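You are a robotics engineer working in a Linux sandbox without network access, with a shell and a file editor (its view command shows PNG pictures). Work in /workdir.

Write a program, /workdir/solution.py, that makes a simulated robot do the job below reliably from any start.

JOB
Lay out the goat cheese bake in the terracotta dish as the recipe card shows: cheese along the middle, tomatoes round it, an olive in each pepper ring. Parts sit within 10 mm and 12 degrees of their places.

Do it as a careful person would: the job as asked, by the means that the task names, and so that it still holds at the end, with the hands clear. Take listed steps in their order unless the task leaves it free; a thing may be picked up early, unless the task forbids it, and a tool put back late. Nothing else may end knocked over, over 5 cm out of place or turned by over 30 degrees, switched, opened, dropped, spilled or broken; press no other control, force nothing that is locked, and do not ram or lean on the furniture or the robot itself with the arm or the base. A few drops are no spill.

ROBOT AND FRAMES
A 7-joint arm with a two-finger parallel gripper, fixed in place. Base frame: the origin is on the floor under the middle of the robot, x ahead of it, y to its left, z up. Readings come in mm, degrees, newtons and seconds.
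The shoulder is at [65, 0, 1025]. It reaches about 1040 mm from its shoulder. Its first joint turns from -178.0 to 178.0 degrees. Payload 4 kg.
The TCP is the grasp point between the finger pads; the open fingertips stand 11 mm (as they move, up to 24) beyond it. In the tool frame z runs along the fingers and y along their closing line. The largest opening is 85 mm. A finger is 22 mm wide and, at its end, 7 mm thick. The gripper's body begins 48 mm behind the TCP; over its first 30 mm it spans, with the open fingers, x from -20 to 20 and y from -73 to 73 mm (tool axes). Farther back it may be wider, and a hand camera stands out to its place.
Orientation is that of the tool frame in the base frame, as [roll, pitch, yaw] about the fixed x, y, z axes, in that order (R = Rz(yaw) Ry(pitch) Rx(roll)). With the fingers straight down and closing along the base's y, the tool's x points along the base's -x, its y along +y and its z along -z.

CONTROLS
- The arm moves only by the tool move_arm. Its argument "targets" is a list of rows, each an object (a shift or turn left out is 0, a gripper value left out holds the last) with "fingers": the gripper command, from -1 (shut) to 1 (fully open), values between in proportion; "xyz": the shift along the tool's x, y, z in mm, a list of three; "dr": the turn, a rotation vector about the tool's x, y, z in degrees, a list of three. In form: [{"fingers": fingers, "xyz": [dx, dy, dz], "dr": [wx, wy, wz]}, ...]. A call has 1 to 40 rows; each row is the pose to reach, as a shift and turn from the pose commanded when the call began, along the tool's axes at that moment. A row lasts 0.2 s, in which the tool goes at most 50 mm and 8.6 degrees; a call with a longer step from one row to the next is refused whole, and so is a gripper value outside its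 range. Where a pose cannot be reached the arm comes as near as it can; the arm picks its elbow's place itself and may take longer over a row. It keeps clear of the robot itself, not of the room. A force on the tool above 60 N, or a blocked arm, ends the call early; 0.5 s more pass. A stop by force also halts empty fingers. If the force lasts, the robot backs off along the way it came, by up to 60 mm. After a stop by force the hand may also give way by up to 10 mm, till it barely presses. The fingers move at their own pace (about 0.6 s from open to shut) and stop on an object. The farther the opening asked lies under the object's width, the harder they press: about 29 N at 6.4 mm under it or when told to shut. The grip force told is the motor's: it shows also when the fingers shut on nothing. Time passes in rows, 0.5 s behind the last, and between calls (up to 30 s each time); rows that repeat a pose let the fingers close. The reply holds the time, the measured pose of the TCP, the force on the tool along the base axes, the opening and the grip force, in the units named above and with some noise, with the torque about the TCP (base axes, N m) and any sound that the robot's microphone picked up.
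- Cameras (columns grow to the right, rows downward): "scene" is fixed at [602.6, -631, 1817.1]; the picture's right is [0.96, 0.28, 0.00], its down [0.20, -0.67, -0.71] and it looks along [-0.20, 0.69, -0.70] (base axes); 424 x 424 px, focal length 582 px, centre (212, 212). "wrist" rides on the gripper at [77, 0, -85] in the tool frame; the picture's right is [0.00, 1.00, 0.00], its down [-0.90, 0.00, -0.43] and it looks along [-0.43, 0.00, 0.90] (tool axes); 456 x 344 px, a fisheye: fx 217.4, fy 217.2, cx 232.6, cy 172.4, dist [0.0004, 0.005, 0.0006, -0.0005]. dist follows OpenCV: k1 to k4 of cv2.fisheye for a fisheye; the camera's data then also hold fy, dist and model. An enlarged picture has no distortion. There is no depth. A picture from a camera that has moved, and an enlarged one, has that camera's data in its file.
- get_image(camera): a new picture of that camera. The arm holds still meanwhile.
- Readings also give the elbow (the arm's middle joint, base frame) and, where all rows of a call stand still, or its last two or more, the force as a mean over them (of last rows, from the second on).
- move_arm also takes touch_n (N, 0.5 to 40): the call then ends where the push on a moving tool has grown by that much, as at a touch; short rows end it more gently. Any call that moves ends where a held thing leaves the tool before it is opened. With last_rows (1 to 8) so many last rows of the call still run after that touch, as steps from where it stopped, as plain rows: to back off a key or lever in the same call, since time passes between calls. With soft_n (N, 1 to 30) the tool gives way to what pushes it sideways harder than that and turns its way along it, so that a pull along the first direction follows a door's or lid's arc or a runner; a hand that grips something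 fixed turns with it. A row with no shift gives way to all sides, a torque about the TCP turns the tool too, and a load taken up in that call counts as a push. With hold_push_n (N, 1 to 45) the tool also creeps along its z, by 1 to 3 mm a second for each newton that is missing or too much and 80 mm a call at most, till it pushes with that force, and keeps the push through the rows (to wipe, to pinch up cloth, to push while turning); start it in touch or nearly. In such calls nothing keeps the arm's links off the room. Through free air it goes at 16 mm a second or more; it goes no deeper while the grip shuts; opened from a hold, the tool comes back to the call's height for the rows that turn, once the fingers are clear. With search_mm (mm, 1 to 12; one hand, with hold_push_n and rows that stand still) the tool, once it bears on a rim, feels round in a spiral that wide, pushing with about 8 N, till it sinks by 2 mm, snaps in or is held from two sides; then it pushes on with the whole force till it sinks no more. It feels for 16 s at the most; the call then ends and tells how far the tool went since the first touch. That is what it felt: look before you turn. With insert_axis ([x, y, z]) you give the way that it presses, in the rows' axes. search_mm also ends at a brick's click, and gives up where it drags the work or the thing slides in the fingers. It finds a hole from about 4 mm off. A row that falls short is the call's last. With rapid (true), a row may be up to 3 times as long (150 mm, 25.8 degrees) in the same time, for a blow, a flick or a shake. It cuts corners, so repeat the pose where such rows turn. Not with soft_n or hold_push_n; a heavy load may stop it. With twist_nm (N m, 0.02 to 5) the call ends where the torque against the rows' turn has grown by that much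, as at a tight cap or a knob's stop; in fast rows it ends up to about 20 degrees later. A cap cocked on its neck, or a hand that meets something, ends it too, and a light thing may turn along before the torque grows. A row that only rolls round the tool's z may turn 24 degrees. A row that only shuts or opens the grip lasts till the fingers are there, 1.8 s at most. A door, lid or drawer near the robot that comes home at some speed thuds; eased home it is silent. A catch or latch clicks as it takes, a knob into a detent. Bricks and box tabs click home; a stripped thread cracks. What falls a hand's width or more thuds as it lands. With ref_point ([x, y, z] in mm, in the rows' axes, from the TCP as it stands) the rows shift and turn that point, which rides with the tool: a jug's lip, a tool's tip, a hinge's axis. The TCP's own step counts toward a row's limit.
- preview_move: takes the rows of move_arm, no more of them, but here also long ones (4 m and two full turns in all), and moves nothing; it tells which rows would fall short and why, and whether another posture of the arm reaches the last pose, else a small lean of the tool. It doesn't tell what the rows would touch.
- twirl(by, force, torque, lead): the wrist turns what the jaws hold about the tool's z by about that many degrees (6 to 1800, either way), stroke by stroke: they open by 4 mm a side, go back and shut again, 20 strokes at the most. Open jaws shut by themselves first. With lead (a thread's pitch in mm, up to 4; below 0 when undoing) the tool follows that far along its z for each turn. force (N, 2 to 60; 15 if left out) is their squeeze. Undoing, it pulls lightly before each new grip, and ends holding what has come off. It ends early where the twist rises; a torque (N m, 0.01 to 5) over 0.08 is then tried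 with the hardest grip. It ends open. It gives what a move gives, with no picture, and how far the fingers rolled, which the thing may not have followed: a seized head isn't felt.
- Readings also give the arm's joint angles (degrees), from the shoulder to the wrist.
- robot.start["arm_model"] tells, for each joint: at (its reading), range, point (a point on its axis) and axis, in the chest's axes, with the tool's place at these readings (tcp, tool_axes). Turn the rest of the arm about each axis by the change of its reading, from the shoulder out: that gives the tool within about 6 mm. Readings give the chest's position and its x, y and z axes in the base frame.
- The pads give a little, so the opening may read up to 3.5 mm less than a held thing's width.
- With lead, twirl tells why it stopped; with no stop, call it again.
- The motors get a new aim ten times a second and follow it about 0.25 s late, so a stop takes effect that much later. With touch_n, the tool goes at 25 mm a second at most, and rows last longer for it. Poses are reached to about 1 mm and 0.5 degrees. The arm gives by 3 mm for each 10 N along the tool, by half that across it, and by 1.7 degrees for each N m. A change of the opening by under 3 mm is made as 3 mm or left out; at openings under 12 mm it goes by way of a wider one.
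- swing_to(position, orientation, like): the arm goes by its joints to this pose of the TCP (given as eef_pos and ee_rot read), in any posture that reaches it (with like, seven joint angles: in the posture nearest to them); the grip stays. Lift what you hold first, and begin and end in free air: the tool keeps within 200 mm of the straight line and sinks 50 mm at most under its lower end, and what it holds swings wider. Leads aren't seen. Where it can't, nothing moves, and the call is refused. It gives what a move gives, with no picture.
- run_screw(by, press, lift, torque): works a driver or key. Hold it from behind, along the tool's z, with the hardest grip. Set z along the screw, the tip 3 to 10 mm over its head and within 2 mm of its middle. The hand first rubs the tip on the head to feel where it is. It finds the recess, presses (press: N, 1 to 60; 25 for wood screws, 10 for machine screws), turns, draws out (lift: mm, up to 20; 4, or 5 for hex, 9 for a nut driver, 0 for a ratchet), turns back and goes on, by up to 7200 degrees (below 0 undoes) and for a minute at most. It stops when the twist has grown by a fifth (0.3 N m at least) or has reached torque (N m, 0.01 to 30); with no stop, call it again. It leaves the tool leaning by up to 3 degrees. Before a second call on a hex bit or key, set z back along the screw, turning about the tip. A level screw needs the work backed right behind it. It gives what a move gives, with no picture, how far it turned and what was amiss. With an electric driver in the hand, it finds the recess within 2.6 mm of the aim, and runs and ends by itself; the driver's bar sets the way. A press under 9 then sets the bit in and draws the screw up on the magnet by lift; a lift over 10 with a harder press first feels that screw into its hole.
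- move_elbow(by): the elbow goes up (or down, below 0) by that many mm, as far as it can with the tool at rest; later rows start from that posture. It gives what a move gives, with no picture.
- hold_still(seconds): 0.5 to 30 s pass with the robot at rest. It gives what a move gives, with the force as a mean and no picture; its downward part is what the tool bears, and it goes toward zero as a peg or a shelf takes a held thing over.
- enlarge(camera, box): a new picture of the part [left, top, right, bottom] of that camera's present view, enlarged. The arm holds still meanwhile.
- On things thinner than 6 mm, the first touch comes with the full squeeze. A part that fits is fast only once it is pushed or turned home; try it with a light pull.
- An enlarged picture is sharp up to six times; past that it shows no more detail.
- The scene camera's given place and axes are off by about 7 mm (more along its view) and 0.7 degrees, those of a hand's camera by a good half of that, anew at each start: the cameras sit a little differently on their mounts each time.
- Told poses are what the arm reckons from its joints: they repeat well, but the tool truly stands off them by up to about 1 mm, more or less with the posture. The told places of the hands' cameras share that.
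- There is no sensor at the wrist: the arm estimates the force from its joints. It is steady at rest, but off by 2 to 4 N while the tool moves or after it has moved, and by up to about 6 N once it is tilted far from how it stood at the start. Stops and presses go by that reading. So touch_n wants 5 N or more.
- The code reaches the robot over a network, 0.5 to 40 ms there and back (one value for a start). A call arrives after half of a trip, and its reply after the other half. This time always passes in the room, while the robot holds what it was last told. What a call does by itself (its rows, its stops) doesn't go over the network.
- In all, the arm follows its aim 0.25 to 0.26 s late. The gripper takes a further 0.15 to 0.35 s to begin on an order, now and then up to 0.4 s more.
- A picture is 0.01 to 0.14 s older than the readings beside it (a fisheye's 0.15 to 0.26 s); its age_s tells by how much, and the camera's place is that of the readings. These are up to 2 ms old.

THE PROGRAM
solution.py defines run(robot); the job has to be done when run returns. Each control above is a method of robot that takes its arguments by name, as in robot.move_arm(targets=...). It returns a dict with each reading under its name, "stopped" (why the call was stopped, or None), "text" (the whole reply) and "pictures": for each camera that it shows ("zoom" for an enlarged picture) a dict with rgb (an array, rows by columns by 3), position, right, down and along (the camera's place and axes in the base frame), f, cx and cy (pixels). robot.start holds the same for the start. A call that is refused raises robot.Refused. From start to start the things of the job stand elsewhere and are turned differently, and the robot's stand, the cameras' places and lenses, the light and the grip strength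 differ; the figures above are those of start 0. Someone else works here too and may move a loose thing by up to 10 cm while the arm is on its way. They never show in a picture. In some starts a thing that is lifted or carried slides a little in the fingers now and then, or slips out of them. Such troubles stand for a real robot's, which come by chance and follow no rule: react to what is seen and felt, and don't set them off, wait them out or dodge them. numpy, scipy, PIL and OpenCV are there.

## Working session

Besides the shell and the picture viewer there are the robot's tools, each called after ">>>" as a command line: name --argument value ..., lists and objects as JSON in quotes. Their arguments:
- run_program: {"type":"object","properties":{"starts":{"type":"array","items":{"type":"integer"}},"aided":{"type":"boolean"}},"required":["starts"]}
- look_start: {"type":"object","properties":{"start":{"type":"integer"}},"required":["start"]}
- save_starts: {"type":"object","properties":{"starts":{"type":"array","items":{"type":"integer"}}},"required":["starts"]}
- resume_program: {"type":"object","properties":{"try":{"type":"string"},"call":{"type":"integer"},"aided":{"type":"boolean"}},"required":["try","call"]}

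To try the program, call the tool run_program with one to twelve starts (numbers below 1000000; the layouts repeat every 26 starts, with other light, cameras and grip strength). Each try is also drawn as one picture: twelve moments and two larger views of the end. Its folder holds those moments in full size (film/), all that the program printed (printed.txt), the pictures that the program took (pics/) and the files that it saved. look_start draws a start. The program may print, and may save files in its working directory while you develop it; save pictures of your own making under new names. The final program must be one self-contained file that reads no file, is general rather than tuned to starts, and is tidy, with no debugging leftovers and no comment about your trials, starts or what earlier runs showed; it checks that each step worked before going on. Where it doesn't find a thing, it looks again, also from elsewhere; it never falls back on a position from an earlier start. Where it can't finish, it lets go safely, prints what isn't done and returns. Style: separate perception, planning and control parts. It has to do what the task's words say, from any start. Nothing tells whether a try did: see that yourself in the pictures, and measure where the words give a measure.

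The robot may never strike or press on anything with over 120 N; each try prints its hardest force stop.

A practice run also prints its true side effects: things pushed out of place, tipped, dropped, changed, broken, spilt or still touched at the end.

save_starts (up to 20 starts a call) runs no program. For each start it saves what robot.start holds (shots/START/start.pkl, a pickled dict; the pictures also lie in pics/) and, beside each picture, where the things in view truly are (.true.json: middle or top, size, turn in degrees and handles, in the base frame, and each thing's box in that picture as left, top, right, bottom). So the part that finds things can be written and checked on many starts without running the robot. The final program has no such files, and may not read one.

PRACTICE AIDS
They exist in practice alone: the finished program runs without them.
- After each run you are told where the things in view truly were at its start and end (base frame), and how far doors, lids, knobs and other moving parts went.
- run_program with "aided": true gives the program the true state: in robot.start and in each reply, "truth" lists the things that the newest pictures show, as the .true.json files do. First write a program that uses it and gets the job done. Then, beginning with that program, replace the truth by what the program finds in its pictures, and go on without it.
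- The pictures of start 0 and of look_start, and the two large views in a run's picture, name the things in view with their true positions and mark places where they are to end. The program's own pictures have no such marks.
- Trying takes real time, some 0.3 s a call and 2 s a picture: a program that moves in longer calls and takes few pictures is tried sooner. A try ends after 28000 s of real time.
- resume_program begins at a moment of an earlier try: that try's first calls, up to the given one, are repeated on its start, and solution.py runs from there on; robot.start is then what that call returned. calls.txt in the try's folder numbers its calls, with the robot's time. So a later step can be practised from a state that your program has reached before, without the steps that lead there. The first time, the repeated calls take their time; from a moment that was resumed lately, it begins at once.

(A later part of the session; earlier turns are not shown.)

```bash
cd /workdir; cat src/c_fitting.py
```

```text
# ======================================================================================
# Perception: fitting outlines
# ======================================================================================

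DISH, BOARD, RINGED = "dish", "board", "olive in a ring"
ANGLES = np.linspace(0, 2 * np.pi, 48, endpoint=False)
SPOKES = np.column_stack([np.cos(ANGLES), np.sin(ANGLES), 0 * ANGLES])
LEVEL = 9.0

# What is greater inside a thing than outside, as weights of the tones; None for any change.
# In a ring an olive lies among dark shadows and mirrors the green all round its edge, so
# there it is told by its redness, which ends a little inside its outline.
INSIDE = {CHEESE: None, RING: None, TOMATO: (1, 0.3, -0.2), OLIVE: (-0.5, -0.5, -1),
          RINGED: (1, 0, 0), DISH: (1, 0, 0), BOARD: (-1, -1, 0.5)}
FAINT_EDGE = {CHEESE: 0.008, RING: 0.04, TOMATO: 0.04, OLIVE: 0.05,
              RINGED: 0.02, DISH: 0.02, BOARD: 0.03}
ANY_CHANGE = np.array([1.5, 1.5, 1.0], np.float32)


def skin(length, left, right, flatness, warp=(0, 0, 0)):
    """Points on the skin of an oblong part. `left` and `right` give how far it reaches to
    either side, at even steps round its outline from the front end to the back. `warp` is
    how it slopes lengthwise and crosswise, and how it twists."""
    steps, round_about = grid(np.linspace(0, np.pi, 61), ANGLES).T
    left, right = (CubicSpline(np.linspace(0, np.pi, len(side) + 2), [0, *side, 0])(steps)
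                   for side in (left, right))
    girth = (left + right) / 2
    x, y = length / 2 * np.cos(steps), (left - right) / 2 + girth * np.cos(round_about)
    return np.column_stack([x, y, flatness * girth * np.sin(round_about) + np.dot(warp, [x, y, x * y])])


SKINS = {TOMATO: skin(61.6, [6.4, 15.8, 18.1, 18.0, 16.7, 13.1, 7.5],
                      [8.2, 15.4, 19.3, 19.4, 17.3, 14.2, 9.9], 0.76, (-0.035, -0.05, -0.005)),
         OLIVE: skin(23, [4.5, 7.7, 8.8, 7.7, 4.5], [4.5, 7.7, 8.8, 7.7, 4.5], 0.98)}
SKINS[RINGED] = SKINS[OLIVE] * (1 - 2.4 / np.array(SIZE[OLIVE]))

# The edges of the round parts: radius, height, +1 for an outer edge or -1 for a hole, and
# between which slopes of the view onto the wall there (above 0 from outside) they show.
CIRCLES = {CHEESE: [(23.6, 8.5, 1, -9, 0), (22.4, 10, 1, 0, 9), (23.6, -8.5, 1, 0.1, 9)],
           RING: [(19.4, 5.0, 1, -9, 9), (15.1, 5.0, -1, -9, 9),
                  (20.3, -4.5, 1, 0.2, 9), (15.1, -5.0, -1, -9, -0.25)]}

# How far an outline may differ from the above: all round, then in waves along it.
BUMP_DOUBTS = {CHEESE: [0.2] + [0.7] * 6, RING: [0.2] + [0.7] * 6,
               TOMATO: [0.12], OLIVE: [0.1], RINGED: [0.2]}


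def looks(kind, centre):
    """What a part looks like where it lies, as a key to the tables above."""
    return RINGED if kind == OLIVE and centre[2] > CHEESE_TOP_Z else kind


def spread(loop, toward):
    """The points of a loop, spaced evenly as seen from this direction."""
    closed = np.r_[loop, loop[:1]]
    run = np.r_[0, np.linalg.norm(np.cross(np.diff(closed, axis=0), toward), axis=1).cumsum()]
    even = np.linspace(0, run[-1], len(loop), endpoint=False)
    return np.column_stack([np.interp(even, run, values) for values in closed.T])


def outline(kind, eye):
    """The edges of a part that show from `eye`: points and their anticlockwise tangents,
    all in the part's own frame."""
    if kind in SKINS:
        toward = unit(eye)
        side = unit(np.cross(toward, [0.6, 0.8, 0.01]))
        outward = SPOKES[:, :2] @ np.array([side, np.cross(toward, side)])
        seen = SKINS[kind] / (np.linalg.norm(eye) - SKINS[kind] @ toward)[:, None]
        points = spread(SKINS[kind][(seen @ outward.T).argmax(0)], toward)
        return points, unit(np.roll(points, -1, 0) - np.roll(points, 1, 0))
    points, tangents = [], []
    for radius, height, sense, low, high in CIRCLES[kind]:
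        slope = (SPOKES @ eye - radius) / abs(eye[2])
        spokes = SPOKES[(slope > low) & (slope <= high)]
        points.append(radius * spokes + height * UP)
        tangents.append(sense * np.cross(UP, spokes))
    return np.concatenate(points), np.concatenate(tangents)


def bumped(points, bumps):
    """The points of a part's outline, moved in or out by its own size and unevenness."""
    angle = np.arctan2(points[:, 1], points[:, 0])
    waves = [np.cos(0 * angle)] + [wave(k * angle) for k in (2, 3, 4) for wave in (np.cos, np.sin)]
    return points + unit(points * [1, 1, 0]) * (bumps @ waves[:len(bumps)])[:, None]


def outward_in(view, points, tangents):
    """The pixels of edge points, and the direction out of the thing at each."""
    pixels = view.project(points)
    along = unit(view.project(points + tangents) - pixels)
    return pixels, along[:, ::-1] * [-1, 1]


@dataclass(frozen=True, eq=False)
class Edges:
    """Where a view shows an edge near each of some expected points, and how clearly."""
    view: View
    pixels: np.ndarray
    outward: np.ndarray
    weights: np.ndarray
    shown: np.ndarray
    scale: float

    @staticmethod
    def near(view, kind, points, tangents, reach):
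        pixels, outward = outward_in(view, points, tangents)
        scale = view.pixels_per_mm(points.mean(0))
        steps = int(2 * reach * scale) + 7
        offsets = np.arange(-steps, steps + 1) / 2
        line = pixels[:, None] + outward[:, None] * offsets[:, None]
        along = outward[:, None, ::-1] * [1, -1]
        profile = np.mean([sample(view.tones, line + shift * along) for shift in range(-3, 4)], 0)
        drop = -2 * ndimage.gaussian_filter1d(profile, 2, axis=1, order=1)
        strength = (np.linalg.norm(drop * ANY_CHANGE, axis=-1) if INSIDE[kind] is None
                    else np.maximum(drop @ INSIDE[kind], 0))
        clarity = strength ** 2 / (strength ** 2 + FAINT_EDGE[kind] ** 2)
        peak = strength == ndimage.maximum_filter1d(strength, 7, axis=1)
        within = np.abs(offsets) <= reach * scale + 0.5
        merit = peak * within * clarity * strength ** 0.3 * np.exp(-(offsets / (reach * scale + 1)) ** 2)
        if kind == DISH:  # the gloss on the rim makes a second edge, a little farther in
            merit *= np.exp(offsets / scale / 3.5)
        rows, best = np.arange(len(points)), merit.argmax(1).clip(1, 2 * steps - 1)
        before, at, after = (strength[rows, best + k] for k in (-1, 0, 1))
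        nudge = np.clip((after - before) / (2 * at - before - after + 1e-9) / 4, -0.25, 0.25)
        shown = view.shows(points)
        return Edges(view, pixels + outward * (offsets[best] + nudge)[:, None], outward,
                     clarity[rows, best] * (merit.max(1) > 0) * shown, shown, scale)

    def misses(self, points, view=None):
        """How far these points lie outside the edges that were found, in mm."""
        pixels = (view or self.view).project(points)
        return ((pixels - self.pixels) * self.outward).sum(1) / self.scale


def settle(kind, views, shape, values, doubt, reaches, tolerance, aim=lambda view, values: view):
    """Change the values till the outline that they describe lies on the views' edges.

    shape(view, values) gives the outline as the view sees it now, as a function that
    returns its points and tangents for any values. `doubt` is how far each value may
    well be off. Returns the values and the share of the outline that lies on edges.
    """
    first = values = np.array(values, float)
    for reach in reaches:
        drawn = [shape(view, values) for view in views]
        found = [Edges.near(aim(view, values), kind, *draw(values), reach)
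                 for view, draw in zip(views, drawn)]
        weights = np.concatenate([edges.weights for edges in found])

        def misses(trial):
            return np.concatenate([edges.misses(draw(trial)[0], aim(view, trial))
                                   for view, draw, edges in zip(views, drawn, found)])

        for _ in range(3):
            now = misses(values)
            change = np.column_stack([misses(values + step) - now for step in np.diag(doubt) / 100]) * 100
            trust = weights / (1 + (now / max(tolerance, reach / 3)) ** 2) ** 2 / tolerance ** 2
            values = values - doubt * np.linalg.solve(
                change.T * trust @ change + np.eye(len(values)),
                change.T * trust @ now + (values - first) / doubt)
    shown = sum(edges.shown.sum() for edges in found)
    support = weights @ np.exp(-(misses(values) / (2 * tolerance)) ** 2)
    return values, support / max(shown, len(weights) / 2)


def edge_field(view, kind):
    """For each pixel the direction out of the thing, if an edge of it runs near by."""
    faint = FAINT_EDGE[kind]
    if INSIDE[kind] is None:
        square = (slopes(view.tones * ANY_CHANGE, 1.5) ** 2).sum(-1)
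        edges = square / (np.abs(square) + faint ** 2)
    else:
        drop = -slopes(view.tones @ np.float32(INSIDE[kind]), 1.0)
        edges = drop * np.abs(drop) / (np.abs(drop) ** 2 + faint ** 2)
    return cv2.merge([edges.real.astype(np.float32), edges.imag.astype(np.float32)])


def likely_frames(views, kind, centre, turns, shifts, count):
    """The best few of all these turns and shifts of a part, judged by the views' edges."""
    kind, scores = looks(kind, centre), np.zeros((len(turns), len(shifts)))
    for view in views:
        edges = cv2.GaussianBlur(edge_field(view, kind), (0, 0), view.pixels_per_mm(centre))
        moves = view.project(centre + shifts) - view.project(centre)
        for row, axes in zip(scores, turns):
            frame = Frame(centre, axes)
            points, tangents = outline(kind, frame.inner(view.eye.origin))
            pixels, outward = outward_in(view, frame.outer(points), tangents @ axes.T)
            wanted = (outward @ [1, 1j]) ** (2 if INSIDE[kind] is None else 1)
            wanted = np.column_stack([wanted.real, wanted.imag]) / len(points)
            row += sample(edges, pixels + moves[:, None]).reshape(len(shifts), -1) @ wanted.ravel()
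    return [Frame(centre + shifts[scores[k].argmax()], turns[k])
            for k in np.argsort(-scores.max(1))[:count]]


def refine_part(views, kind, frame, shift_doubt, turn_doubt):
    """Fit a part that is nearly in this frame. The doubts go along the frame's axes."""
    look = looks(kind, frame.origin)

    def posed(values):
        return frame @ Frame(values[:3], turn(values[3:6]))

    def shape(view, values):
        points, tangents = outline(look, posed(values).inner(view.eye.origin))

        def draw(trial):
            pose = posed(trial)
            return pose.outer(bumped(points, trial[6:])), tangents @ pose.axes.T
        return draw

    doubt = np.r_[shift_doubt, turn_doubt, BUMP_DOUBTS[look]]
    values, support = settle(look, views, shape, 0 * doubt, doubt, (2.5, 2.5, 2, 1.5, 1), 0.4)
    return Part(kind, posed(values), support)


def recheck_part(views, part):
    """Fit a part again that should still be as it was."""
    yaw_doubt = 0.01 if part.kind in ROUND else 5
    return refine_part(views, part.kind, part.frame, [3, 3, 0.5], [0.01, 0.01, yaw_doubt])


def rested(part, levels):
    """The part laid flat on the nearest of these levels, if it is close to lying so."""
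    if part.frame.tilt > LEVEL:
        return part
    height = min(np.array(levels) + SIZE[part.kind][2] / 2, key=lambda z: abs(z - part.centre[2]))
    if abs(height - part.centre[2]) > 8:
        height = max(part.centre[2], TABLE_Z + SIZE[part.kind][2] / 2)
    return replace(part, frame=Frame.level(*part.centre[:2], height, part.frame.yaw))


def measure_part(views, guess, levels, rises):
    """Fit a part near a guess to close views from different sides.

    `levels` are the surfaces that it may lie on; a round part may lean from one to another.
    `rises` are the heights above the guess that are tried.
    """
    kind, steps = guess.kind, np.arange(-14, 15, 2)
    shift_doubt = [5, 5, 5 if len(rises) > 1 else 0.5]

    def fits(turns, turn_doubt, rises):
        frames = likely_frames(views, kind, guess.centre, turns, grid(steps, steps, rises), 4)
        return [refine_part(views, kind, frame, shift_doubt, turn_doubt) for frame in frames]

    def merit(part):
        off_level = np.abs(np.array(levels) + SIZE[kind][2] / 2 - part.centre[2]).min()
        return part.score + 0.07 * (part.frame.tilt < LEVEL and off_level < 4.5)

    if kind not in ROUND:
        turns = [turn(UP * yaw) for yaw in range(0, SYMMETRY[kind], 15)]
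        found = fits(turns, [0.01, 0.01, 10], rises)
    else:
        found = [fits([np.eye(3)], [0.01] * 3, rises[k:k + 3])[0] for k in range(0, len(rises), 3)]
        if len(levels) > 1:
            turns = [turn(tilt * heading(side)) for tilt, step in ((12, 45), (22, 30), (33, 24))
                     for side in range(0, 360, step)]
            found += fits(turns, [10, 10, 0.01], rises)
    return rested(max(found, key=merit), levels)


def rim_shape(values):
    """The dish's outline for the values x, y and yaw."""
    dish = Frame.level(values[0], values[1], RIM_Z + 0.5, values[2])
    spokes = np.r_[SPOKES, SPOKES @ turn(UP * 180 / len(SPOKES))]
    radii = np.r_[DISH_RADII, 0]
    return dish.outer(spokes * radii), unit(np.cross(UP, spokes) * radii) @ dish.axes.T


def measure_dish(views, dish):
    """Fit the dish's rim. Returns its frame and how well the views bear it out."""
    values, support = settle(DISH, views, lambda *_: rim_shape, [*dish.origin[:2], dish.yaw],
                             np.array([10, 10, 5.0]), (8, 4, 2), 0.5)
    return Frame.level(values[0], values[1], TABLE_Z, values[2]), support


def dish_stands(view, dish):
    """Whether the part of the rim that this view shows is where the dish should be."""
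    seen, support = measure_dish([view], dish)
    rim, _ = rim_shape([*seen.origin[:2], seen.yaw])
    return support > 0.3 and np.abs(rim_distance(dish, rim[view.shows(rim)])).mean() < 4


def measure_mount(views, dish):
    """How the wrist camera sits off its told place, from views of the dish's rim."""
    def mount(values):
        return Frame(values[3:6], turn(values[6:]))

    values, support = settle(DISH, views, lambda *_: rim_shape, [*dish.origin[:2], dish.yaw] + [0] * 6,
                             np.array([20, 20, 5, 4, 4, 4, 0.5, 0.5, 0.5]), (12, 8, 5, 3, 2), 0.5,
                             lambda view, values: view.remounted(mount(values)))
    return mount(values), Frame.level(values[0], values[1], TABLE_Z, values[2]), support


def measure_board(views, board):
    """Fit the edges of the cutting board."""
    steps = np.linspace(-0.45, 0.45, 16)
    side = np.column_stack([0 * steps + 0.5, steps, 0 * steps])
    points = np.concatenate([side @ turn(UP * 90 * k).T for k in range(4)])
    tangents = np.repeat([heading(90 * k + 90) for k in range(4)], len(steps), 0)

    def draw(values):
        frame = Frame.level(values[0], values[1], BOARD_Z, values[2])
        return frame.outer(points * [*BOARD_SIZE, 0]), tangents @ frame.axes.T

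    values, _ = settle(BOARD, views, lambda *_: draw, [*board.origin[:2], board.yaw],
                       np.array([10, 10, 3.0]), (10, 6, 3), 1.0)
    return Frame.level(values[0], values[1], BOARD_Z, values[2])
```

```bash
cd /workdir; cat src/d_planning.py src/e_control.py
```

```text
# ======================================================================================
# Planning
# ======================================================================================

@dataclass(frozen=True)
class Place:
    """Where the recipe wants a part, in the dish's frame, and the place that it lies on."""
    kind: str
    x: float
    y: float
    yaw: float = 0.0
    on: "Place" = None

    @property
    def frame(self):
        floor = CHEESE_TOP_Z if self.on else SAUCE_Z
        return Frame.level(self.x, self.y, floor - TABLE_Z + SIZE[self.kind][2] / 2, self.yaw)

    @property
    def stack(self):
        """This place and those under it."""
        return [self] + (self.on.stack if self.on else [])

    def error(self, frame):
        """How far a part with this frame in the dish is off: in mm and in degrees."""
        twist = 0 if self.kind in ROUND else wrap(frame.yaw - self.yaw, 180)
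        return np.linalg.norm(frame.origin - self.frame.origin), max(abs(twist), frame.tilt)

    def __str__(self):
        return f"{self.kind} at ({self.x:.0f}, {self.y:.0f}) in the dish"


def recipe():
    """The card's steps in their order: cheese, tomatoes on either side, rings, olives."""
    cheeses = [Place(CHEESE, x, 0) for x in (-60, 0, 60)]
    tomatoes = [Place(TOMATO, x, side * y, side * yaw) for side in (1, -1)
                for x, y, yaw in ((-74, 51, 16.5), (74, 51, -16.5), (0, 61, 0))]
    rings = [Place(RING, cheese.x, 0, on=cheese) for cheese in cheeses]
    olives = [Place(OLIVE, ring.x, 0, on=ring) for ring in rings]
    return cheeses + tomatoes + rings + olives


class Trouble(Exception):
    """A step did not work out."""


WRIST_BACK = 309.5
LEAST_STRETCH, MOST_STRETCH, MOST_TWIST = 280.0, 722.0, 138.0
WIDE_OPEN = 85.0
APPROACH = 55.0
CARRY_Z = RIM_Z + 20
VIEW_DISTANCE = {CHEESE: 240.0, TOMATO: 240.0, RING: 240.0, OLIVE: 175.0}
FINGERS_DOWN = np.diag([1.0, -1.0, -1.0])


def pointing(yaw, lean):
    """Tool axes: fingers down at this yaw, then leaned by this rotation vector."""
    return turn(lean) @ turn(UP * yaw) @ FINGERS_DOWN


def yaw_and_lean(axes):
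    lean = tilt_to(-axes[:, 2])
    return bearing(turn(-lean) @ axes[:, 0]), lean


def wrist(tool):
    """The wrist as seen from the shoulder."""
    return tool.outer([0, 0, -WRIST_BACK]) - SHOULDER


def twist(tool):
    """About how far the last joint is turned for this pose."""
    return wrap(yaw_and_lean(tool.axes)[0] - bearing(wrist(tool)))


def reach_margin(tool):
    stretch = np.linalg.norm(wrist(tool))
    return min(stretch - LEAST_STRETCH, MOST_STRETCH - stretch)


def backed(tool, distance):
    return tool.shifted(-distance * tool.axes[:, 2])


@cache
def hand_points(opening):
    """Points on the fingers, the gripper's body and the camera, in the tool frame."""
    fingers = [(x, side * (opening / 2 + share * finger_thickness(behind)), fingertip(opening) - behind)
               for behind, x, side, share in grid([0, 2.5, 5, 7, 9, 14, 20, 27, 35, 50],
                                                  [-11, -5.5, 0, 5.5, 11], [-1, 1], [0, 1])]
    return np.r_[fingers, grid([-20, 20], np.linspace(-73, 73, 7), [-48, -78]),
                 grid([55, 110], [-30, 0, 30], [-65, -160]), 50 * SPOKES[::4] - 180 * UP]


@dataclass(frozen=True, eq=False)
class Surroundings:
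    """What the hand has to keep clear of. `loose` parts are known only roughly; `shunned`
    are tool poses in which a grip has failed."""
    card: Frame
    dish: Frame = None
    board: Frame = None
    placed: tuple = ()
    loose: tuple = ()
    shunned: tuple = ()

    def card_room(self, tool):
        return card_distance(self.card, tool.outer(hand_points(WIDE_OPEN))).min()

    def room(self, points):
        """The least distance of these points from anything. Heights are known well, so
        room above a flat top counts fourfold."""
        def above(level):
            return 4 * (points[:, 2] - level)

        rim = rim_distance(self.dish, points)
        wall = np.interp(points[:, 2], [SAUCE_Z, RIM_Z], [-10, -5]) - rim
        gaps = [above(TABLE_Z), card_distance(self.card, points) - 12,
                np.maximum.reduce([rim, points[:, 2] - RIM_Z, np.minimum(wall, above(SAUCE_Z))])]
        if self.board:
            gaps.append(np.maximum(board_distance(self.board, points) - 1, above(BOARD_Z)))
        for part in self.placed + self.loose:
            local, half = part.frame.inner(points), np.array(SIZE[part.kind]) / 2
            if part in self.loose:
                half = np.array([half[0], half[0], half[2] + 4])
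            if part.kind in ROUND:
                gap = np.maximum(np.hypot(*local.T[:2]) - half[0], 4 * (local[:, 2] - half[2]))
            else:
                gap = np.linalg.norm(local, axis=1) * (1 - 1 / np.linalg.norm(local / half, 2.3, axis=1))
            gaps.append(np.maximum(gap, -2) if part in self.loose else gap)
        return np.min(gaps)

    def failures(self, tool):
        """How often a grip much like this one has failed."""
        return sum(np.linalg.norm(tool.origin - other.origin) < 4
                   and abs(tool.axes[:, 1] @ other.axes[:, 1]) > 0.95 for other in self.shunned)


@dataclass(frozen=True, eq=False)
class Grip:
    """A way to hold a part: the tool's frame in the part's frame, and the width held."""
    tool: Frame
    width: float
    cost: float


@dataclass(frozen=True, eq=False)
class Transfer:
    """A plan for one part: where and how wide the hand takes it and where it lets go."""
    part: Part = None
    grip: Grip = None
    pick: Frame = None
    put: Frame = None
    opening: float = 0.0
    cost: float = np.inf

    @property
    def result(self):
        return Part(self.part.kind, self.put @ self.grip.tool.inverse())

    @property
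    def is_nudge(self):
        move = self.pick.inverse() @ self.put
        return np.linalg.norm(move.origin) < 14 and np.linalg.norm(turn_vector(move.axes)) < 35


# The choices for a grip, each with its cost: the closing line's angle to the part's long
# axis, the fingertips' height above its underside, and its place across the pads.
HOLDS = {CHEESE: ({90: 0}, {5: 0, 9: 1, 13: 3}, {0: 0}),
         RING: ({90: 0}, {2: 0, 4: 1.5, 6: 4}, {0: 0}),
         TOMATO: ({90: 0, 270: 0}, {7: 0.5, 9: 0, 11: 2}, {0: 0}),
         OLIVE: ({90: 0}, {5.5: 0}, {0: 0, -5: 1.5, 5: 1.5})}
# Grips that free an olive from a tight spot, but may turn it.
SKEW_ANGLES = {angle: abs(angle - 90) / 15 for angle in range(0, 180, 15)}
# By how much the fingers may stand wider than a part as they come down, each with its cost.
GAPS = {kind: {16: 0, 8: 1.5} for kind in SIZE} | {TOMATO: {16: 0, 8: 1.5, 4: 6}}
RELEASE_GAP = 2.0
LEAST_ROOM = -4.0
DETOUR_COST = 6.0


@cache
def grips(kind, skew):
    """The ways to hold a part, the cheapest first."""
    length, breadth, height = SIZE[kind]
    angles, heights, sides = HOLDS[kind]
    angles = SKEW_ANGLES if skew and kind == OLIVE else angles
    rolls = [0] if kind in ROUND else [0, -10, 10, -20, 20]
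    found = []
    for angle, tips, aside, roll, pitch in product(angles, heights, sides, rolls, range(-32, 33, 8)):
        axes = turn(UP * (angle + 90)) @ FINGERS_DOWN @ turn([roll, 0, 0]) @ turn([0, pitch, 0])
        beyond_middle = (height / 2 - tips - 11 * abs(axes[2, 0])) / abs(axes[2, 2])
        if beyond_middle < (3.5 if kind == TOMATO else -2.5):
            continue
        width = np.linalg.norm(heading(angle) * [length, breadth, 0])
        if kind not in ROUND:
            width *= np.sqrt(1 - (min(0, beyond_middle) / (height / 2)) ** 2)
        cost = angles[angle] + heights[tips] + sides[aside]
        cost += abs(roll) / 2 + abs(pitch) / 8 + max(0, 2 - beyond_middle)
        found.append(Grip(Frame(axes @ [aside, 0, beyond_middle - fingertip(width)], axes), width, cost))
    return sorted(found, key=lambda grip: grip.cost)


def best_pose(kind, frame, grip, gap, around):
    """The cost and the best tool pose for this grip on a part in this frame, with the
    fingers opening by a gap."""
    hand = np.r_[hand_points(grip.width), hand_points(grip.width + gap)]
    best = np.inf, None
    for yaw in range(0, 360, SYMMETRY[kind]):
        tool = frame @ Frame.level(0, 0, 0, yaw) @ grip.tool
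        raised = tool.shifted(UP * (CARRY_Z - TABLE_Z))
        margin = min(reach_margin(pose) for pose in (tool, raised, backed(tool, APPROACH)))
        if margin < 0 or abs(twist(tool)) > MOST_TWIST:
            continue
        cost = (twist(tool) / 110) ** 2 + tool.tilt / 20 + max(0, 20 - margin) / 20
        cost += 8 * around.failures(tool)
        if cost < best[0]:
            room = around.room(tool.outer(hand))
            cost += max(0, 6 - room) ** 2 / 3 if room > LEAST_ROOM else np.inf
            best = min(best, (cost, tool), key=itemgetter(0))
    return best


def plan_transfer(part, goals, around, skew=False):
    """The best way to take a part to one of the goals: pairs of a frame and a cost.
    The plan's cost is infinite if there is no way."""
    plan = Transfer()
    for grip in grips(part.kind, skew):
        for gap, extra in GAPS[part.kind].items():
            if grip.cost + extra >= plan.cost:
                break
            pick_cost, pick = best_pose(part.kind, part.frame, grip, gap, around)
            for goal, goal_cost in goals:
                cost = grip.cost + extra + pick_cost + goal_cost
                if cost < plan.cost:
                    put_cost, put = best_pose(part.kind, goal, grip, RELEASE_GAP, around)
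                    if cost + put_cost < plan.cost:
                        plan = Transfer(part, grip, pick, put, grip.width + gap, cost + put_cost)
    return plan


def resting_frames(kind, spots):
    """The frames in which a part may be laid on these spots."""
    yaws = [0] if kind in ROUND else range(0, SYMMETRY[kind], 45)
    return [Frame.level(*spot + UP * SIZE[kind][2] / 2, yaw) for spot in spots for yaw in yaws]


def plan_parking(part, spots, around):
    """The best way to lay a part on one of these free spots."""
    stops = [(stop, 0) for stop in resting_frames(part.kind, spots)]
    return plan_transfer(part, stops, around, skew=True)


def plan_detour(part, spots, goals, around):
    """The best way to lay a part on one of these free spots, so turned that it can be
    taken anew from there to a goal. The plan's cost covers both legs."""
    stops = [(stop, DETOUR_COST + plan_transfer(Part(part.kind, stop), goals, around).cost)
             for stop in resting_frames(part.kind, spots)]
    return plan_transfer(part, sorted(stops, key=itemgetter(1)), around, skew=True)


def plan_view(seat, eye, target, around, turned=0, leaned=0, baseline=0):
    """Tool poses that put the camera, which sits at `seat` on the tool, at `eye` and a
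    baseline to the side of it, with the target in view. The tool is twisted and leaned
    outward about as asked; a place out of reach is drawn in."""
    outward = heading(bearing(eye - SHOULDER))
    inward = outward * np.sign(450 - spacing(eye, SHOULDER))
    options = grid(np.arange(0, 400, 20), np.arange(-120, 121, 20), np.arange(-18, 25, 6), [1, -1])
    costs = np.abs(options[:, :3] - [0, turned, leaned]) @ [1 / 2, 1 / 15, 1 / 4]
    for pull, yaw, lean, side in options[np.argsort(costs, kind="stable")]:
        axes = pointing(bearing(outward) + yaw, np.cross(outward, UP) * lean)
        first = Frame(eye + pull * inward - axes @ seat.origin, axes)
        poses = first, first.shifted(side * baseline * axes[:, 1])
        sights = [unit((tool @ seat).inner(target)) for tool in poses]
        if (all(reach_margin(tool) > 0 and abs(twist(tool)) < MOST_TWIST for tool in poses)
                and all(-0.5 < sight[1] < 0.1 and sight[2] > 0.8 for sight in sights)
                and all(tool.outer(hand_points(WIDE_OPEN))[:, 2].min() > CARRY_Z for tool in poses)
                and all(around.card_room(tool) > 30 for tool in poses)):
            return poses
    raise Trouble("no place to look from")


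def straight_path(start, goal, step):
    """Poses on the straight line from start to goal, a step apart at most."""
    move = start.inverse() @ goal
    rotation = turn_vector(move.axes)
    count = int(max(np.linalg.norm(move.origin) / step, np.linalg.norm(rotation) / 6)) + 1
    return [start @ Frame(share * move.origin, turn(share * rotation))
            for share in np.arange(1, count + 1) / count]


def plan_path(start, start_twist, goal, around, step):
    """Poses from start to goal, a step apart at most. The way bends where a straight one
    would leave the arm's reach or come near the card."""
    (yaw, lean), (goal_yaw, goal_lean) = yaw_and_lean(start.axes), yaw_and_lean(goal.axes)
    swing = (bearing(wrist(goal)) + twist(goal)) - (bearing(wrist(start)) + start_twist)
    swing += wrap(goal_yaw - yaw - swing)
    distance = np.linalg.norm(goal.origin - start.origin)
    count = int(1.3 * max(distance / step, (abs(swing) + np.linalg.norm(goal_lean - lean)) / 7.5)) + 1
    shares = np.arange(1, count + 1) / count
    shares -= 0.2 * np.sin(2 * np.pi * shares) / (2 * np.pi)

    def path(bend):
        for share in shares:
            point = start.origin + share * (goal.origin - start.origin)
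            pull = np.clip(450 - spacing(point, SHOULDER), -distance / 4, distance / 4)
            point = point + heading(bearing(point - SHOULDER)) * pull * bend * np.sin(np.pi * share)
            yield Frame(point, pointing(yaw + share * swing, lean + share * (goal_lean - lean)))

    def shortfall(poses):
        return max(max(0, -5 - reach_margin(pose), 25 - around.card_room(pose)) for pose in poses)

    return min((list(path(bend)) for bend in (0, 0.25, 0.5, 0.75, 1)), key=shortfall)


# ======================================================================================
# Control
# ======================================================================================

class Arm:
    """Moves the arm and the fingers, and checks that they did as asked."""
    HOLDING_FORCE = 1.0
    SQUEEZE = {CHEESE: 3.0, RING: 4.6, TOMATO: 6.6, OLIVE: 4.2}  # closing past the width, mm

    def __init__(self, robot):
        self.robot, self.reading = robot, robot.start
        self.aimed_opening = WIDE_OPEN

    @property
    def pose(self):
        return Frame(np.array(self.reading["eef_pos"], float),
                     Rotation.from_euler("xyz", self.reading["ee_rot"], degrees=True).as_matrix())

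    @property
    def opening(self):
        return self.reading["opening"]

    @property
    def holding(self):
        return self.reading["gripper_force"] > self.HOLDING_FORCE

    @property
    def jolted(self):
        """Whether the last move ended early only because the held part gave a little."""
        return self.holding and "left the tool" in (self.reading["stopped"] or "")

    def follow(self, poses, **guard):
        """Pass through the poses. Returns why the arm stopped early, or None."""
        aimed = self.pose
        poses = list(poses)
        while poses:
            batch, poses = poses[:20], poses[20:]
            steps = [aimed.inverse() @ pose for pose in batch + batch[-1:] * (0 if poses else 2)]
            self.reading = self.robot.move_arm(targets=[
                {"xyz": step.origin.tolist(), "dr": turn_vector(step.axes).tolist(),
                 "fingers": self.aimed_opening / 42.5 - 1} for step in steps], **guard)
            if self.reading["stopped"]:
                return self.reading["stopped"]
            aimed = batch[-1]
        return None

    def slide(self, goal, step=30.0, **guard):
        """Go straight to a pose near by. Returns why the arm stopped early, or None."""
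        for _ in range(4):
            stop = self.follow(straight_path(self.pose, goal, step), **guard)
            if not self.jolted:
                break
        return stop

    def rise(self, height):
        if self.pose.origin[2] < height - 2:
            self.slide(self.pose.shifted(UP * (height - self.pose.origin[2])))

    def head_for(self, goal, around, step):
        last_joint = self.reading["joint angles"][6]
        now = last_joint + wrap(twist(self.pose) - last_joint)
        stop = self.follow(plan_path(self.pose, now, goal, around, step))
        if stop and not self.jolted:
            raise Trouble(f"stopped on the way: {stop}")

    def travel(self, goal, around, step=40.0):
        """Go to a pose through free air, never lower than the lower end."""
        for _ in range(5):
            self.head_for(goal, around, step)
            self.turn_shoulder_back(around)
            self.raise_elbow()
            miss = self.pose.inverse() @ goal
            if np.linalg.norm(miss.origin) < 5 and np.linalg.norm(turn_vector(miss.axes)) < 2:
                return
        raise Trouble("the arm did not get there")

    def turn_shoulder_back(self, around):
        """When the elbow passes over the shoulder, the first joint may spin half round and
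        would then soon meet its end. Swing it back, high above everything."""
        side = bearing(wrist(self.pose))
        elbow_ahead = (np.array(self.reading["elbow"]) - SHOULDER) @ heading(side)
        if elbow_ahead < 80 or self.reading["joint angles"][1] > 0:
            return
        self.rise(CARRY_Z + 100)
        self.head_for(Frame(SHOULDER + 430 * heading(side) + 75 * UP, pointing(side, 0 * UP)), around, 30)
        if self.pose.origin[2] > SHOULDER[2] + 50:
            with suppress(self.robot.Refused):
                self.reading = self.robot.swing_to(
                    position=self.reading["eef_pos"], orientation=self.reading["ee_rot"],
                    like=[float(side), 20, 0, 90, 0, 75, 0])

    def raise_elbow(self):
        """Bring the elbow back up if it has swung aside, where the arm is less exact."""
        line = unit(wrist(self.pose))
        elbow = np.array(self.reading["elbow"]) - SHOULDER
        elbow -= line * (elbow @ line)
        highest = np.linalg.norm(elbow) * np.hypot(*line[:2])
        if elbow[2] < 0.94 * highest:
            self.reading = self.robot.move_elbow(by=float(highest - elbow[2]))

    def feel_to(self, goal, step):
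        """Go straight to a pose, stopping at a touch. Returns how far short it ended."""
        self.slide(goal, step, touch_n=7)
        return np.linalg.norm(goal.origin - self.pose.origin)

    def open_to(self, opening):
        """Set the fingers and wait till they have come to rest."""
        self.aimed_opening = float(np.clip(opening, 0, WIDE_OPEN))
        self.follow([self.pose])
        self.reading = self.robot.hold_still(seconds=0.5)

    def grip(self, kind, width):
        """Close in one stroke on a part of about this width, firmly but not so as to bruise
        it. Returns whether the fingers stopped on it."""
        self.open_to(width - self.SQUEEZE[kind])
        return self.holding and self.opening < width + 3

    def release(self):
        """Open just enough to free what is held, and draw the fingers back from it."""
        for _ in range(3):
            self.open_to(self.opening + RELEASE_GAP + 3.5)
            if not self.holding:
                break
        self.slide(backed(self.pose, 40), 15)


class Camera:
    """Takes pictures with the wrist camera."""

    def __init__(self, arm):
        self.arm = arm
        self.plain = View.of(arm.robot.start["pictures"]["wrist"])
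        self.seat = arm.pose.inverse() @ self.plain.eye
        self.mount = Frame.level(0, 0, 0, 0)

    def view(self, reply, name):
        return View.of(reply["pictures"][name], self.arm.pose, self.arm.opening).remounted(self.mount)

    def look(self):
        return self.view(self.arm.robot.get_image(camera="wrist"), "wrist")

    def zoom(self, target, radius):
        """An enlarged picture of what lies within a radius of the target."""
        now = replace(self.plain, eye=self.arm.pose @ self.seat)
        size = np.array(now.tones.shape[1::-1])
        angle = np.arctan(radius / np.linalg.norm(target - now.eye.origin))
        half = min(size.min() // 2 - 1, int(now.picture["f"] * angle))
        middle = np.clip(now.project(target), half, size - half).astype(int)
        box = np.r_[middle - half, middle + half].tolist()
        return self.view(self.arm.robot.enlarge(camera="wrist", box=box), "zoom")
```

```bash
cd /workdir; cat src/f_job.py
```

```text
# ======================================================================================
# The job
# ======================================================================================

class Cook:
    """Finds the things, then fills the recipe's places one by one, checking each."""
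    FAINT_FIT, SURE_FIT = 0.35, 0.45
    GOOD, FAIR, TOLERABLE = (6.5, 7.5), (8.0, 9.0), (10.0, 12.0)  # mm and degrees off a place
    TRIES = 20
    AWKWARD = 16.0

    def __init__(self, robot):
        self.robot, self.arm = robot, Arm(robot)
        self.camera = Camera(self.arm)
        self.card = self.dish = self.board = self.wood = None
        self.loose = {kind: [] for kind in SIZE}  # parts still to take, as roughly seen
        self.placed = {}  # for each filled place, its part in the dish's frame
        self.vacated = []  # parts as they lay flat before they were taken
        self.shunned = []  # tool poses in which a grip failed
        self.setbacks = []  # points where loose parts gave trouble
        self.surveys = 0
        self.places = recipe()
        self.tries = dict.fromkeys(self.places, 0)

    def lying_at(self, place):
        return replace(self.placed[place], frame=self.dish @ self.placed[place].frame)

    def note(self, place, part):
        self.placed[place] = replace(part, frame=self.dish.inverse() @ part.frame)

    def around(self, loose=(), without=()):
        """The surroundings, leaving out the parts at some places."""
        placed = tuple(self.lying_at(place) for place in self.placed if place not in without)
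        return Surroundings(self.card, self.dish, self.board, placed, tuple(loose), tuple(self.shunned))

    def pile(self, place):
        """The filled ones of this place and those on it, in the order to empty them in."""
        pile = [other for other in self.places if other in self.placed and place in other.stack]
        return sorted(pile, key=lambda other: other.kind == CHEESE)

    def in_dish(self, point):
        return rim_distance(self.dish, point) < 0

    def go(self, pose, opening=WIDE_OPEN):
        """Take the empty hand to a pose."""
        self.arm.rise(min(pose.origin[2], CARRY_Z + 50))
        self.arm.aimed_opening = opening
        self.arm.travel(pose, self.around())

    def go_to_view(self, eye, target, **how):
        """Take the camera to a viewpoint. Returns the pose for a second view beside it."""
        first, second = plan_view(self.camera.seat, eye, target, self.around(), **how)
        self.go(first)
        return second

    def overview(self, spot):
        spot = spot * [1, 1, 0] + TABLE_Z * UP
        self.go_to_view(spot + 450 * UP, spot, leaned=20)
        return self.camera.look()

    def find(self, views, kind, centre, reach):
        """Parts of a kind that are not yet in their places."""
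        taken = [part.centre for part in self.around().placed if part.kind == kind]
        found = find_parts(views, kind, centre, reach, self.card, self.wood, self.dish)
        return [part for part in found
                if all(spacing(part.centre, other) > 0.6 * SIZE[kind][1] + 8 for other in taken)]

    def remember(self, part, score):
        """Put a part on the list of loose ones; the highest score is taken first."""
        self.forget(part)
        self.loose[part.kind].append(replace(part, score=score))

    def forget(self, part):
        self.loose[part.kind] = [other for other in self.loose[part.kind]
                                 if spacing(other.centre, part.centre) > SIZE[part.kind][1] * 0.8]

    # ---- getting the bearings ----

    def prepare(self):
        picture = self.robot.start["pictures"]["scene"]
        for _ in range(3):
            self.card = self.card or find_card(View.of(picture))
            picture = picture if self.card else self.robot.get_image(camera="scene")["pictures"]["scene"]
        if self.card is None:
            raise Trouble("the recipe card was not found")
        self.arm.rise(1075)
        self.search_dish()
        self.calibrate()
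        self.survey()

    def search_dish(self):
        for back, across in ((-250, 0), (-280, 150), (-280, -150), (-380, 0), (-250, 350), (-250, -350)):
            spot = self.card.outer([back, across, 0])
            view = self.overview(spot)
            self.wood = wood_tone(view, self.card) if self.wood is None else self.wood
            dish = find_dish(view, spot, self.card, self.wood)
            if dish:
                return self.set_dish(dish)
        raise Trouble("the dish was not found")

    def set_dish(self, dish):
        """Of the dish's two ends, +x stays the same one: at first the right or far one."""
        wanted = self.dish.yaw if self.dish else self.card.yaw - 55
        self.dish = Frame.level(*dish.origin, wanted + wrap(dish.yaw - wanted, 180))

    def calibrate(self):
        """Look at the dish's rim from all round, to learn how the camera truly sits."""
        for _ in range(3):
            middle, views = self.dish.origin + (RIM_Z - TABLE_Z) * UP, []
            for turned, height, ahead, aside in ((-100, 300, 40, 70), (-40, 380, 60, -80), (0, 240, 10, 0),
                                                 (40, 380, 60, 80), (100, 300, 40, -70)):
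                offset = turn(UP * (bearing(middle - SHOULDER) + turned)) @ [ahead, aside, height]
                self.go_to_view(middle + offset, middle, turned=turned)
                views.append(self.camera.zoom(middle, 200))
            mount, dish, support = measure_mount(views, self.dish)
            if support > self.SURE_FIT:
                self.camera.mount = self.camera.mount @ mount
                return self.set_dish(dish)
            self.search_dish()
        raise Trouble("the dish's rim could not be measured")

    def survey(self):
        """Look over the table for the board and the parts, each time from other places."""
        middle = self.card.inner(self.dish.origin)[1]
        back, shift = ((-250, 0), (-380, 100), (-130, -100))[self.surveys % 3]
        self.surveys += 1
        views = [self.overview(self.card.outer([back, middle + across + shift, 0]))
                 for across in (330, 0, -220, -440)]
        board = find_board(views, self.dish.origin, self.card, self.wood)
        self.board = measure_board(views, board) if board else self.board
        self.loose = {kind: self.find(views, kind, self.dish.origin, 760) for kind in SIZE}

    # ---- looking closely ----

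    def levels(self, part):
        """The heights of the surfaces that a part may rest on where it is."""
        if self.in_dish(part.centre):
            return [SAUCE_Z, CHEESE_TOP_Z]
        floor = TRAY_Z if part.kind == TOMATO else TABLE_Z
        if self.board is None:
            return [floor, BOARD_Z]
        edge = board_distance(self.board, part.centre)
        if edge < -6:
            return [BOARD_Z]
        return [floor, BOARD_Z] if edge < SIZE[part.kind][0] / 2 + 8 else [floor]

    def measure(self, views, guess, place=None):
        """Fit a part. One that is near its place lies level there."""
        if place:
            home = Part(place.kind, self.dish @ place.frame)
            level = replace(guess, frame=Frame.level(*guess.centre[:2], home.centre[2], 0))
            part = measure_part(views, level, [home.foot], [0])
            if part.score > self.SURE_FIT and spacing(part.centre, home.centre) < 10:
                return part
        low, high = (SAUCE_Z, RIM_Z) if self.in_dish(guess.centre) else (TABLE_Z, BOARD_Z + 6)
        rises = np.arange(low - 3, high + 4, 3) + SIZE[guess.kind][2] / 2 - guess.centre[2]
        return measure_part(views, guess, self.levels(guess), rises)

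    def spot(self, view, guess):
        """Find a loose part again in a new view; it may have been moved."""
        near = self.find([view], guess.kind, guess.centre, 150)
        if not near:
            raise Trouble(f"no {guess.kind} lies where one was seen")
        return likeliest(near, guess.centre)

    def inspect(self, guess, attempt, place=None):
        """Measure the part at a place or the loose one near a guess, at each attempt from
        other sides. Returns it and its loose neighbours."""
        distance, radius = VIEW_DISTANCE[guess.kind], SIZE[guess.kind][0] / 2 + 25
        for _ in range(3):
            aside = self.go_to_view(guess.centre + distance * UP, guess.centre,
                                    turned=(0, 70, -70)[attempt % 3], baseline=0.42 * distance)
            wide = self.camera.look()
            before, guess = guess, guess if place else self.spot(wide, guess)
            if spacing(guess.centre, before.centre) < 15:
                break
        views = [self.camera.zoom(guess.centre, radius)]
        self.go(aside)
        views.append(self.camera.zoom(guess.centre, radius))
        part = self.measure(views, guess, place)
        if part.score < (self.SURE_FIT if attempt < 3 else self.FAINT_FIT):
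            raise Trouble(f"the {guess.kind} could not be made out")
        neighbours = [other for kind in SIZE for other in self.find([wide], kind, part.centre, 130)
                      if other.score > SURE_LIKENESS[kind] and apart(part, other)]
        return part, neighbours

    def setbacks_with(self, part):
        return sum(spacing(point, part.centre) < 25 for point in self.setbacks)

    def credible(self, part):
        return part.score > SURE_LIKENESS[part.kind] and self.setbacks_with(part) < 4

    def is_stray(self, part):
        return self.credible(part) and self.in_dish(part.centre)

    def locate(self, kind):
        """Measure a loose part of this kind: a stray in the dish if there is one, else the
        likeliest, sparing those that gave trouble."""
        if not any(map(self.credible, self.loose[kind])):
            self.survey()
            self.check_dish()
        if not self.loose[kind]:
            raise Trouble(f"no {kind} was found")
        guess = max(self.loose[kind], key=lambda part: (
            self.is_stray(part), self.credible(part), part.score - self.setbacks_with(part) / 2))
        self.forget(guess)
        try:
            # From the side, something tall may look like a part: see it from high above first.
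            doubtful = guess.score < SURE_LIKENESS[kind] + 0.08 and not self.in_dish(guess.centre)
            seen = self.spot(self.overview(guess.centre), guess) if doubtful else guess
            part, neighbours = self.inspect(seen, self.setbacks_with(guess))
        except Trouble:
            self.setbacks.append(guess.centre)
            raise
        self.forget(part)
        return part, neighbours

    def verify(self, place):
        """Measure the part at a place from near by. If it is not there, it counts as loose."""
        known = self.lying_at(place)
        for attempt in range(2):
            with suppress(Trouble):
                part, neighbours = self.inspect(known, attempt, place)
                self.note(place, part)
                return part, neighbours
        del self.placed[place]
        self.remember(known, 2)
        raise Trouble(f"the {place} is not there")

    def view_dish(self):
        """Measure the dish again, wherever it now stands. Returns a view of all of it and
        two closer ones of its inside."""
        for _ in range(3):
            middle = self.dish.origin + 30 * UP
            aside = self.go_to_view(middle + 270 * UP, middle, leaned=6, baseline=100)
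            whole = self.camera.zoom(middle, 200)
            dish, support = measure_dish([whole], self.dish)
            shift = spacing(dish.origin, self.dish.origin)
            if support > self.SURE_FIT and shift < 10:
                if shift > 1.5 or abs(wrap(dish.yaw - self.dish.yaw)) > 1:
                    self.set_dish(dish)
                first = self.camera.zoom(middle, 120)
                self.go(aside)
                return [whole, first, self.camera.zoom(middle, 120)]
            self.search_dish()
        raise Trouble("the dish could not be made out")

    def follow_up(self, views, place):
        """The part at a place as these views of the whole dish show it. The score 0 means
        that they do not show it well, which calls for a closer look."""
        known = self.lying_at(place)
        part = recheck_part(views, known)
        seen = part.score > self.FAINT_FIT
        unmoved = seen and spacing(part.centre, known.centre) < 2.5
        if place.kind == OLIVE:  # too small to be measured from here
            return known if unmoved else replace(known, score=0)
        if place.kind == CHEESE and len(self.pile(place)) > 1:
            return rested(part, [SAUCE_Z]) if seen else known  # its ring hides most of it
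        if unmoved and 0 < 0.8 * known.score < part.score:
            return rested(part, self.levels(part))
        part = self.measure(views, known, place)
        return part if part.score > self.FAINT_FIT else replace(known, score=0)

    def check_dish(self):
        """Check every part that was put in the dish, and look for strays."""
        views = self.view_dish()
        for place in self.placed:
            self.note(place, self.follow_up(views[1:], place))
        for kind in SIZE:
            for part in self.find(views, kind, self.dish.origin, 180):
                if self.in_dish(part.centre):
                    self.remember(part, 1.5 if part.score > SURE_LIKENESS[kind] else part.score)

    # ---- moving a part ----

    def goals(self, place):
        """The frames in which a part fills this place, each with a cost."""
        frame = self.dish @ place.frame
        if place.kind == OLIVE:  # the fingers do not fit into the ring, so it is let go just above
            frame = frame.shifted((self.lying_at(place.on).centre - frame.origin) * [1, 1, 0])
            return [(frame.shifted(UP * drop), drop / 2) for drop in (0, 3, 5.7, 8, 11)]
        if place.kind == TOMATO:  # a little farther out, a finger has room beside the cheese
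            outward = frame.axes[:, 1] * np.sign(place.y)
            return [(frame.shifted(outward * shift) @ Frame.level(0, 0, 0, yaw), shift / 3 + yaw / 6)
                    for yaw in (0, 180) for shift in (0, 1.5, 3)]
        return [(frame, 0)]

    def free_spots(self, part):
        """A few points near a part where another of its sort lay flat before."""
        loose = [other for parts in self.loose.values() for other in parts]
        spots = [other.underside for other in self.vacated if (other.kind == TOMATO) == (part.kind == TOMATO)]
        spots = [spot for spot in spots if rim_distance(self.dish, spot) > 40
                 and all(spacing(spot, other.centre) > 60 for other in loose)
                 and (self.board is None or abs(board_distance(self.board, spot)) > 25)]
        if part.kind == TOMATO and not self.in_dish(part.centre):
            spots.append(part.underside)
        return sorted(spots, key=lambda spot: spacing(spot, part.centre))[:4]

    def pick(self, plan):
        arm, part = self.arm, plan.part
        hover = backed(plan.pick, APPROACH)
        self.go(hover.shifted(UP * max(0, CARRY_Z + 25 - hover.origin[2])), plan.opening)
        arm.slide(hover)
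        again = recheck_part([self.camera.zoom(part.centre, SIZE[part.kind][0] / 2 + 22)], part)
        if again.score < 0.3 or spacing(again.centre, part.centre) > 3.5:
            raise Trouble(f"the {part.kind} has moved")
        if arm.feel_to(plan.pick, 5) > 2.5 or not arm.grip(part.kind, plan.grip.width):
            self.shunned.append(plan.pick)
            raise Trouble(f"the fingers did not get hold of the {part.kind}")

    def carry(self, plan, goal):
        """Lift the held part and bring it above a pose."""
        arm = self.arm

        def above(pose):
            foot = Part(plan.part.kind, pose @ plan.grip.tool.inverse()).foot
            return pose.shifted(UP * max(8, CARRY_Z - foot))

        start = arm.pose
        if arm.slide(start.shifted(UP * 8), 4) or arm.slide(above(start), 20) or not arm.holding:
            raise Trouble(f"the {plan.part.kind} slipped out")
        arm.travel(above(goal), self.around(), step=30)
        if not arm.holding:
            raise Trouble(f"the {plan.part.kind} slipped out")

    def set_down(self, plan, goal):
        if self.arm.feel_to(goal.shifted(UP * 0.3), 4) > 14 and self.arm.holding:
            raise Trouble(f"something is in the way of the {plan.part.kind}")
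        self.arm.release()

    def transfer(self, plan):
        self.pick(plan)
        if plan.is_nudge:
            self.arm.slide(self.arm.pose.shifted(UP * 1.5))
            self.arm.feel_to(plan.put.shifted(UP * 1.5), 2)
        else:
            self.carry(plan, plan.put)
            if self.in_dish(plan.put.origin) and not dish_stands(self.camera.look(), self.dish):
                raise Trouble("the dish has moved")
        self.set_down(plan, plan.put)

    def recover(self, plan):
        """After a setback: lay a part that is still held back where it was and free the
        hand. Returns the part as it should now lie, roughly."""
        arm, part = self.arm, plan.part
        if arm.holding and spacing(arm.pose.origin, plan.pick.origin) > 5:
            with suppress(Trouble):
                self.carry(plan, plan.pick)
        if arm.holding:
            arm.feel_to(arm.pose.shifted(UP * (plan.pick.origin[2] - arm.pose.origin[2])), 4)
        under_hand = arm.pose.outer(plan.grip.tool.inverse().origin)
        arm.release()
        if spacing(under_hand, part.centre) < 40:
            return part
        return replace(part, frame=Frame.level(*under_hand[:2], part.centre[2], 0))

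    def lose(self, part, place):
        """Note where a part was left that did not get where it should."""
        home = place and (self.dish @ place.frame).origin
        if place and spacing(part.centre, home) < 22:
            self.note(place, Part(part.kind, Frame.level(*part.centre[:2], home[2], part.frame.yaw)))
        else:
            self.remember(part, 1.5)
            self.setbacks.append(part.centre)

    def carry_out(self, plan, place):
        """Move a part to or from a place, or a stray out of the dish if the place is None."""
        self.placed.pop(place, None)
        try:
            self.transfer(plan)
        except Trouble:
            self.lose(self.recover(plan), place)
            raise
        if not self.in_dish(plan.result.centre):
            return self.remember(plan.result, 2)
        self.note(place, plan.result)
        if plan.part.frame.tilt < LEVEL and not self.in_dish(plan.part.centre):
            self.vacated.append(plan.part)

    def park(self, part, neighbours, place=None):
        """Lay a part from the dish back on the table."""
        plan = plan_parking(part, self.free_spots(part), self.around(neighbours, [place]))
        if plan.cost == np.inf:
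            self.lose(part, place)
            raise Trouble(f"no room to take the {part.kind} out")
        self.carry_out(plan, place)

    def clear(self, place):
        """Empty a place and those on it, to be filled again in their order."""
        for other in self.pile(place):
            self.park(*self.verify(other), other)

    def obstacle(self, part, neighbours, own):
        """The place that is easiest to clear so that the fingers can get at a part, or None."""
        def parking_cost(thing, loose, without):
            around = self.around(loose, [own, *without])
            return plan_parking(thing, self.free_spots(thing), around).cost

        easiest, least = None, np.inf
        for place in self.placed:
            pile = self.pile(place)
            if place == own or np.linalg.norm(self.lying_at(place).centre - part.centre) > 70:
                continue
            effort = 8 * len(pile) + parking_cost(part, neighbours, pile)
            if effort < least:
                effort += parking_cost(self.lying_at(pile[0]), [part, *neighbours], pile[:1])
            if effort < least:
                easiest, least = place, effort
        return easiest

    def bring(self, part, neighbours, place):
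        """Take a part to its place; where that is awkward, to a better spot for a new grip."""
        goals, around = self.goals(place), self.around(neighbours, [place])
        plan = plan_transfer(part, goals, around)
        if plan.cost > self.AWKWARD:
            detour = plan_detour(part, self.free_spots(part), goals, around)
            plan = detour if detour.cost < plan.cost else plan
        if plan.cost < np.inf:
            return self.carry_out(plan, place)
        if place not in self.placed:
            self.lose(part, place)
        obstacle = self.obstacle(part, neighbours, place)
        if obstacle is None:
            raise Trouble(f"no room or reach to move the {part.kind}")
        self.clear(obstacle)

    def fill(self, place):
        """Take the next step towards having a part lie well in this place."""
        if place in self.placed:
            part, neighbours = self.verify(place)
            if self.settled(place):
                return
        strays = [kind for kind in SIZE if kind != place.kind and any(map(self.is_stray, self.loose[kind]))]
        if any(other != place for other in self.pile(place)):
            self.clear(place)
        elif place in self.placed:
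            self.bring(part, neighbours, place)
        elif strays:
            self.park(*self.locate(strays[0]))
        else:
            self.bring(*self.locate(place.kind), place)
        self.check_dish()

    # ---- the whole job ----

    def within(self, place, limits):
        part = self.placed.get(place)
        return bool(part and part.score > 0 and np.all(np.less(place.error(part.frame), limits)))

    def settled(self, place):
        """A part is set right readily while it is the newest, later only if need be."""
        later = self.places[self.places.index(place) + 1:]
        newest = not any(other in self.placed for other in later)
        return self.within(place, self.GOOD if newest and self.tries[place] < 4 else self.FAIR)

    def next_place(self):
        for place in self.places:
            ready = place.on is None or place.on in self.placed
            if ready and not self.settled(place) and self.tries[place] < self.TRIES:
                return place
        return None

    def look_again(self, place):
        """After a setback: look for the missing part on the table, now and then in its very
        place, where it may have fallen, and see what has become of the dish."""
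        if place not in self.placed and self.tries[place] % 2 == 0:
            self.survey()
        if place not in self.placed and self.tries[place] % 5 == 0:
            self.note(place, Part(place.kind, self.dish @ place.frame))
        self.check_dish()

    def work(self):
        self.prepare()
        while place := self.next_place():
            self.tries[place] += 1
            try:
                self.fill(place)
            except Trouble as trouble:
                print(f"Trying again: {trouble}.")
                self.look_again(place)

    def withdraw(self):
        """Leave the hand empty and well above the table."""
        if self.arm.holding:
            self.arm.feel_to(self.arm.pose.shifted(UP * (BOARD_Z - self.arm.pose.origin[2])), 4)
            self.arm.release()
        self.arm.rise(CARRY_Z + 100)

    def undone(self):
        return [place for place in self.places if not self.within(place, self.TOLERABLE)]


def run(robot):
    cook = Cook(robot)
    try:
        cook.work()
    except (Trouble, robot.Refused) as trouble:
        print(f"Stopped: {trouble}.")
    cook.withdraw()
    undone = cook.undone()
    print("Not done: " + "; ".join(map(str, undone)) if undone else "The bake is laid out.")
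```

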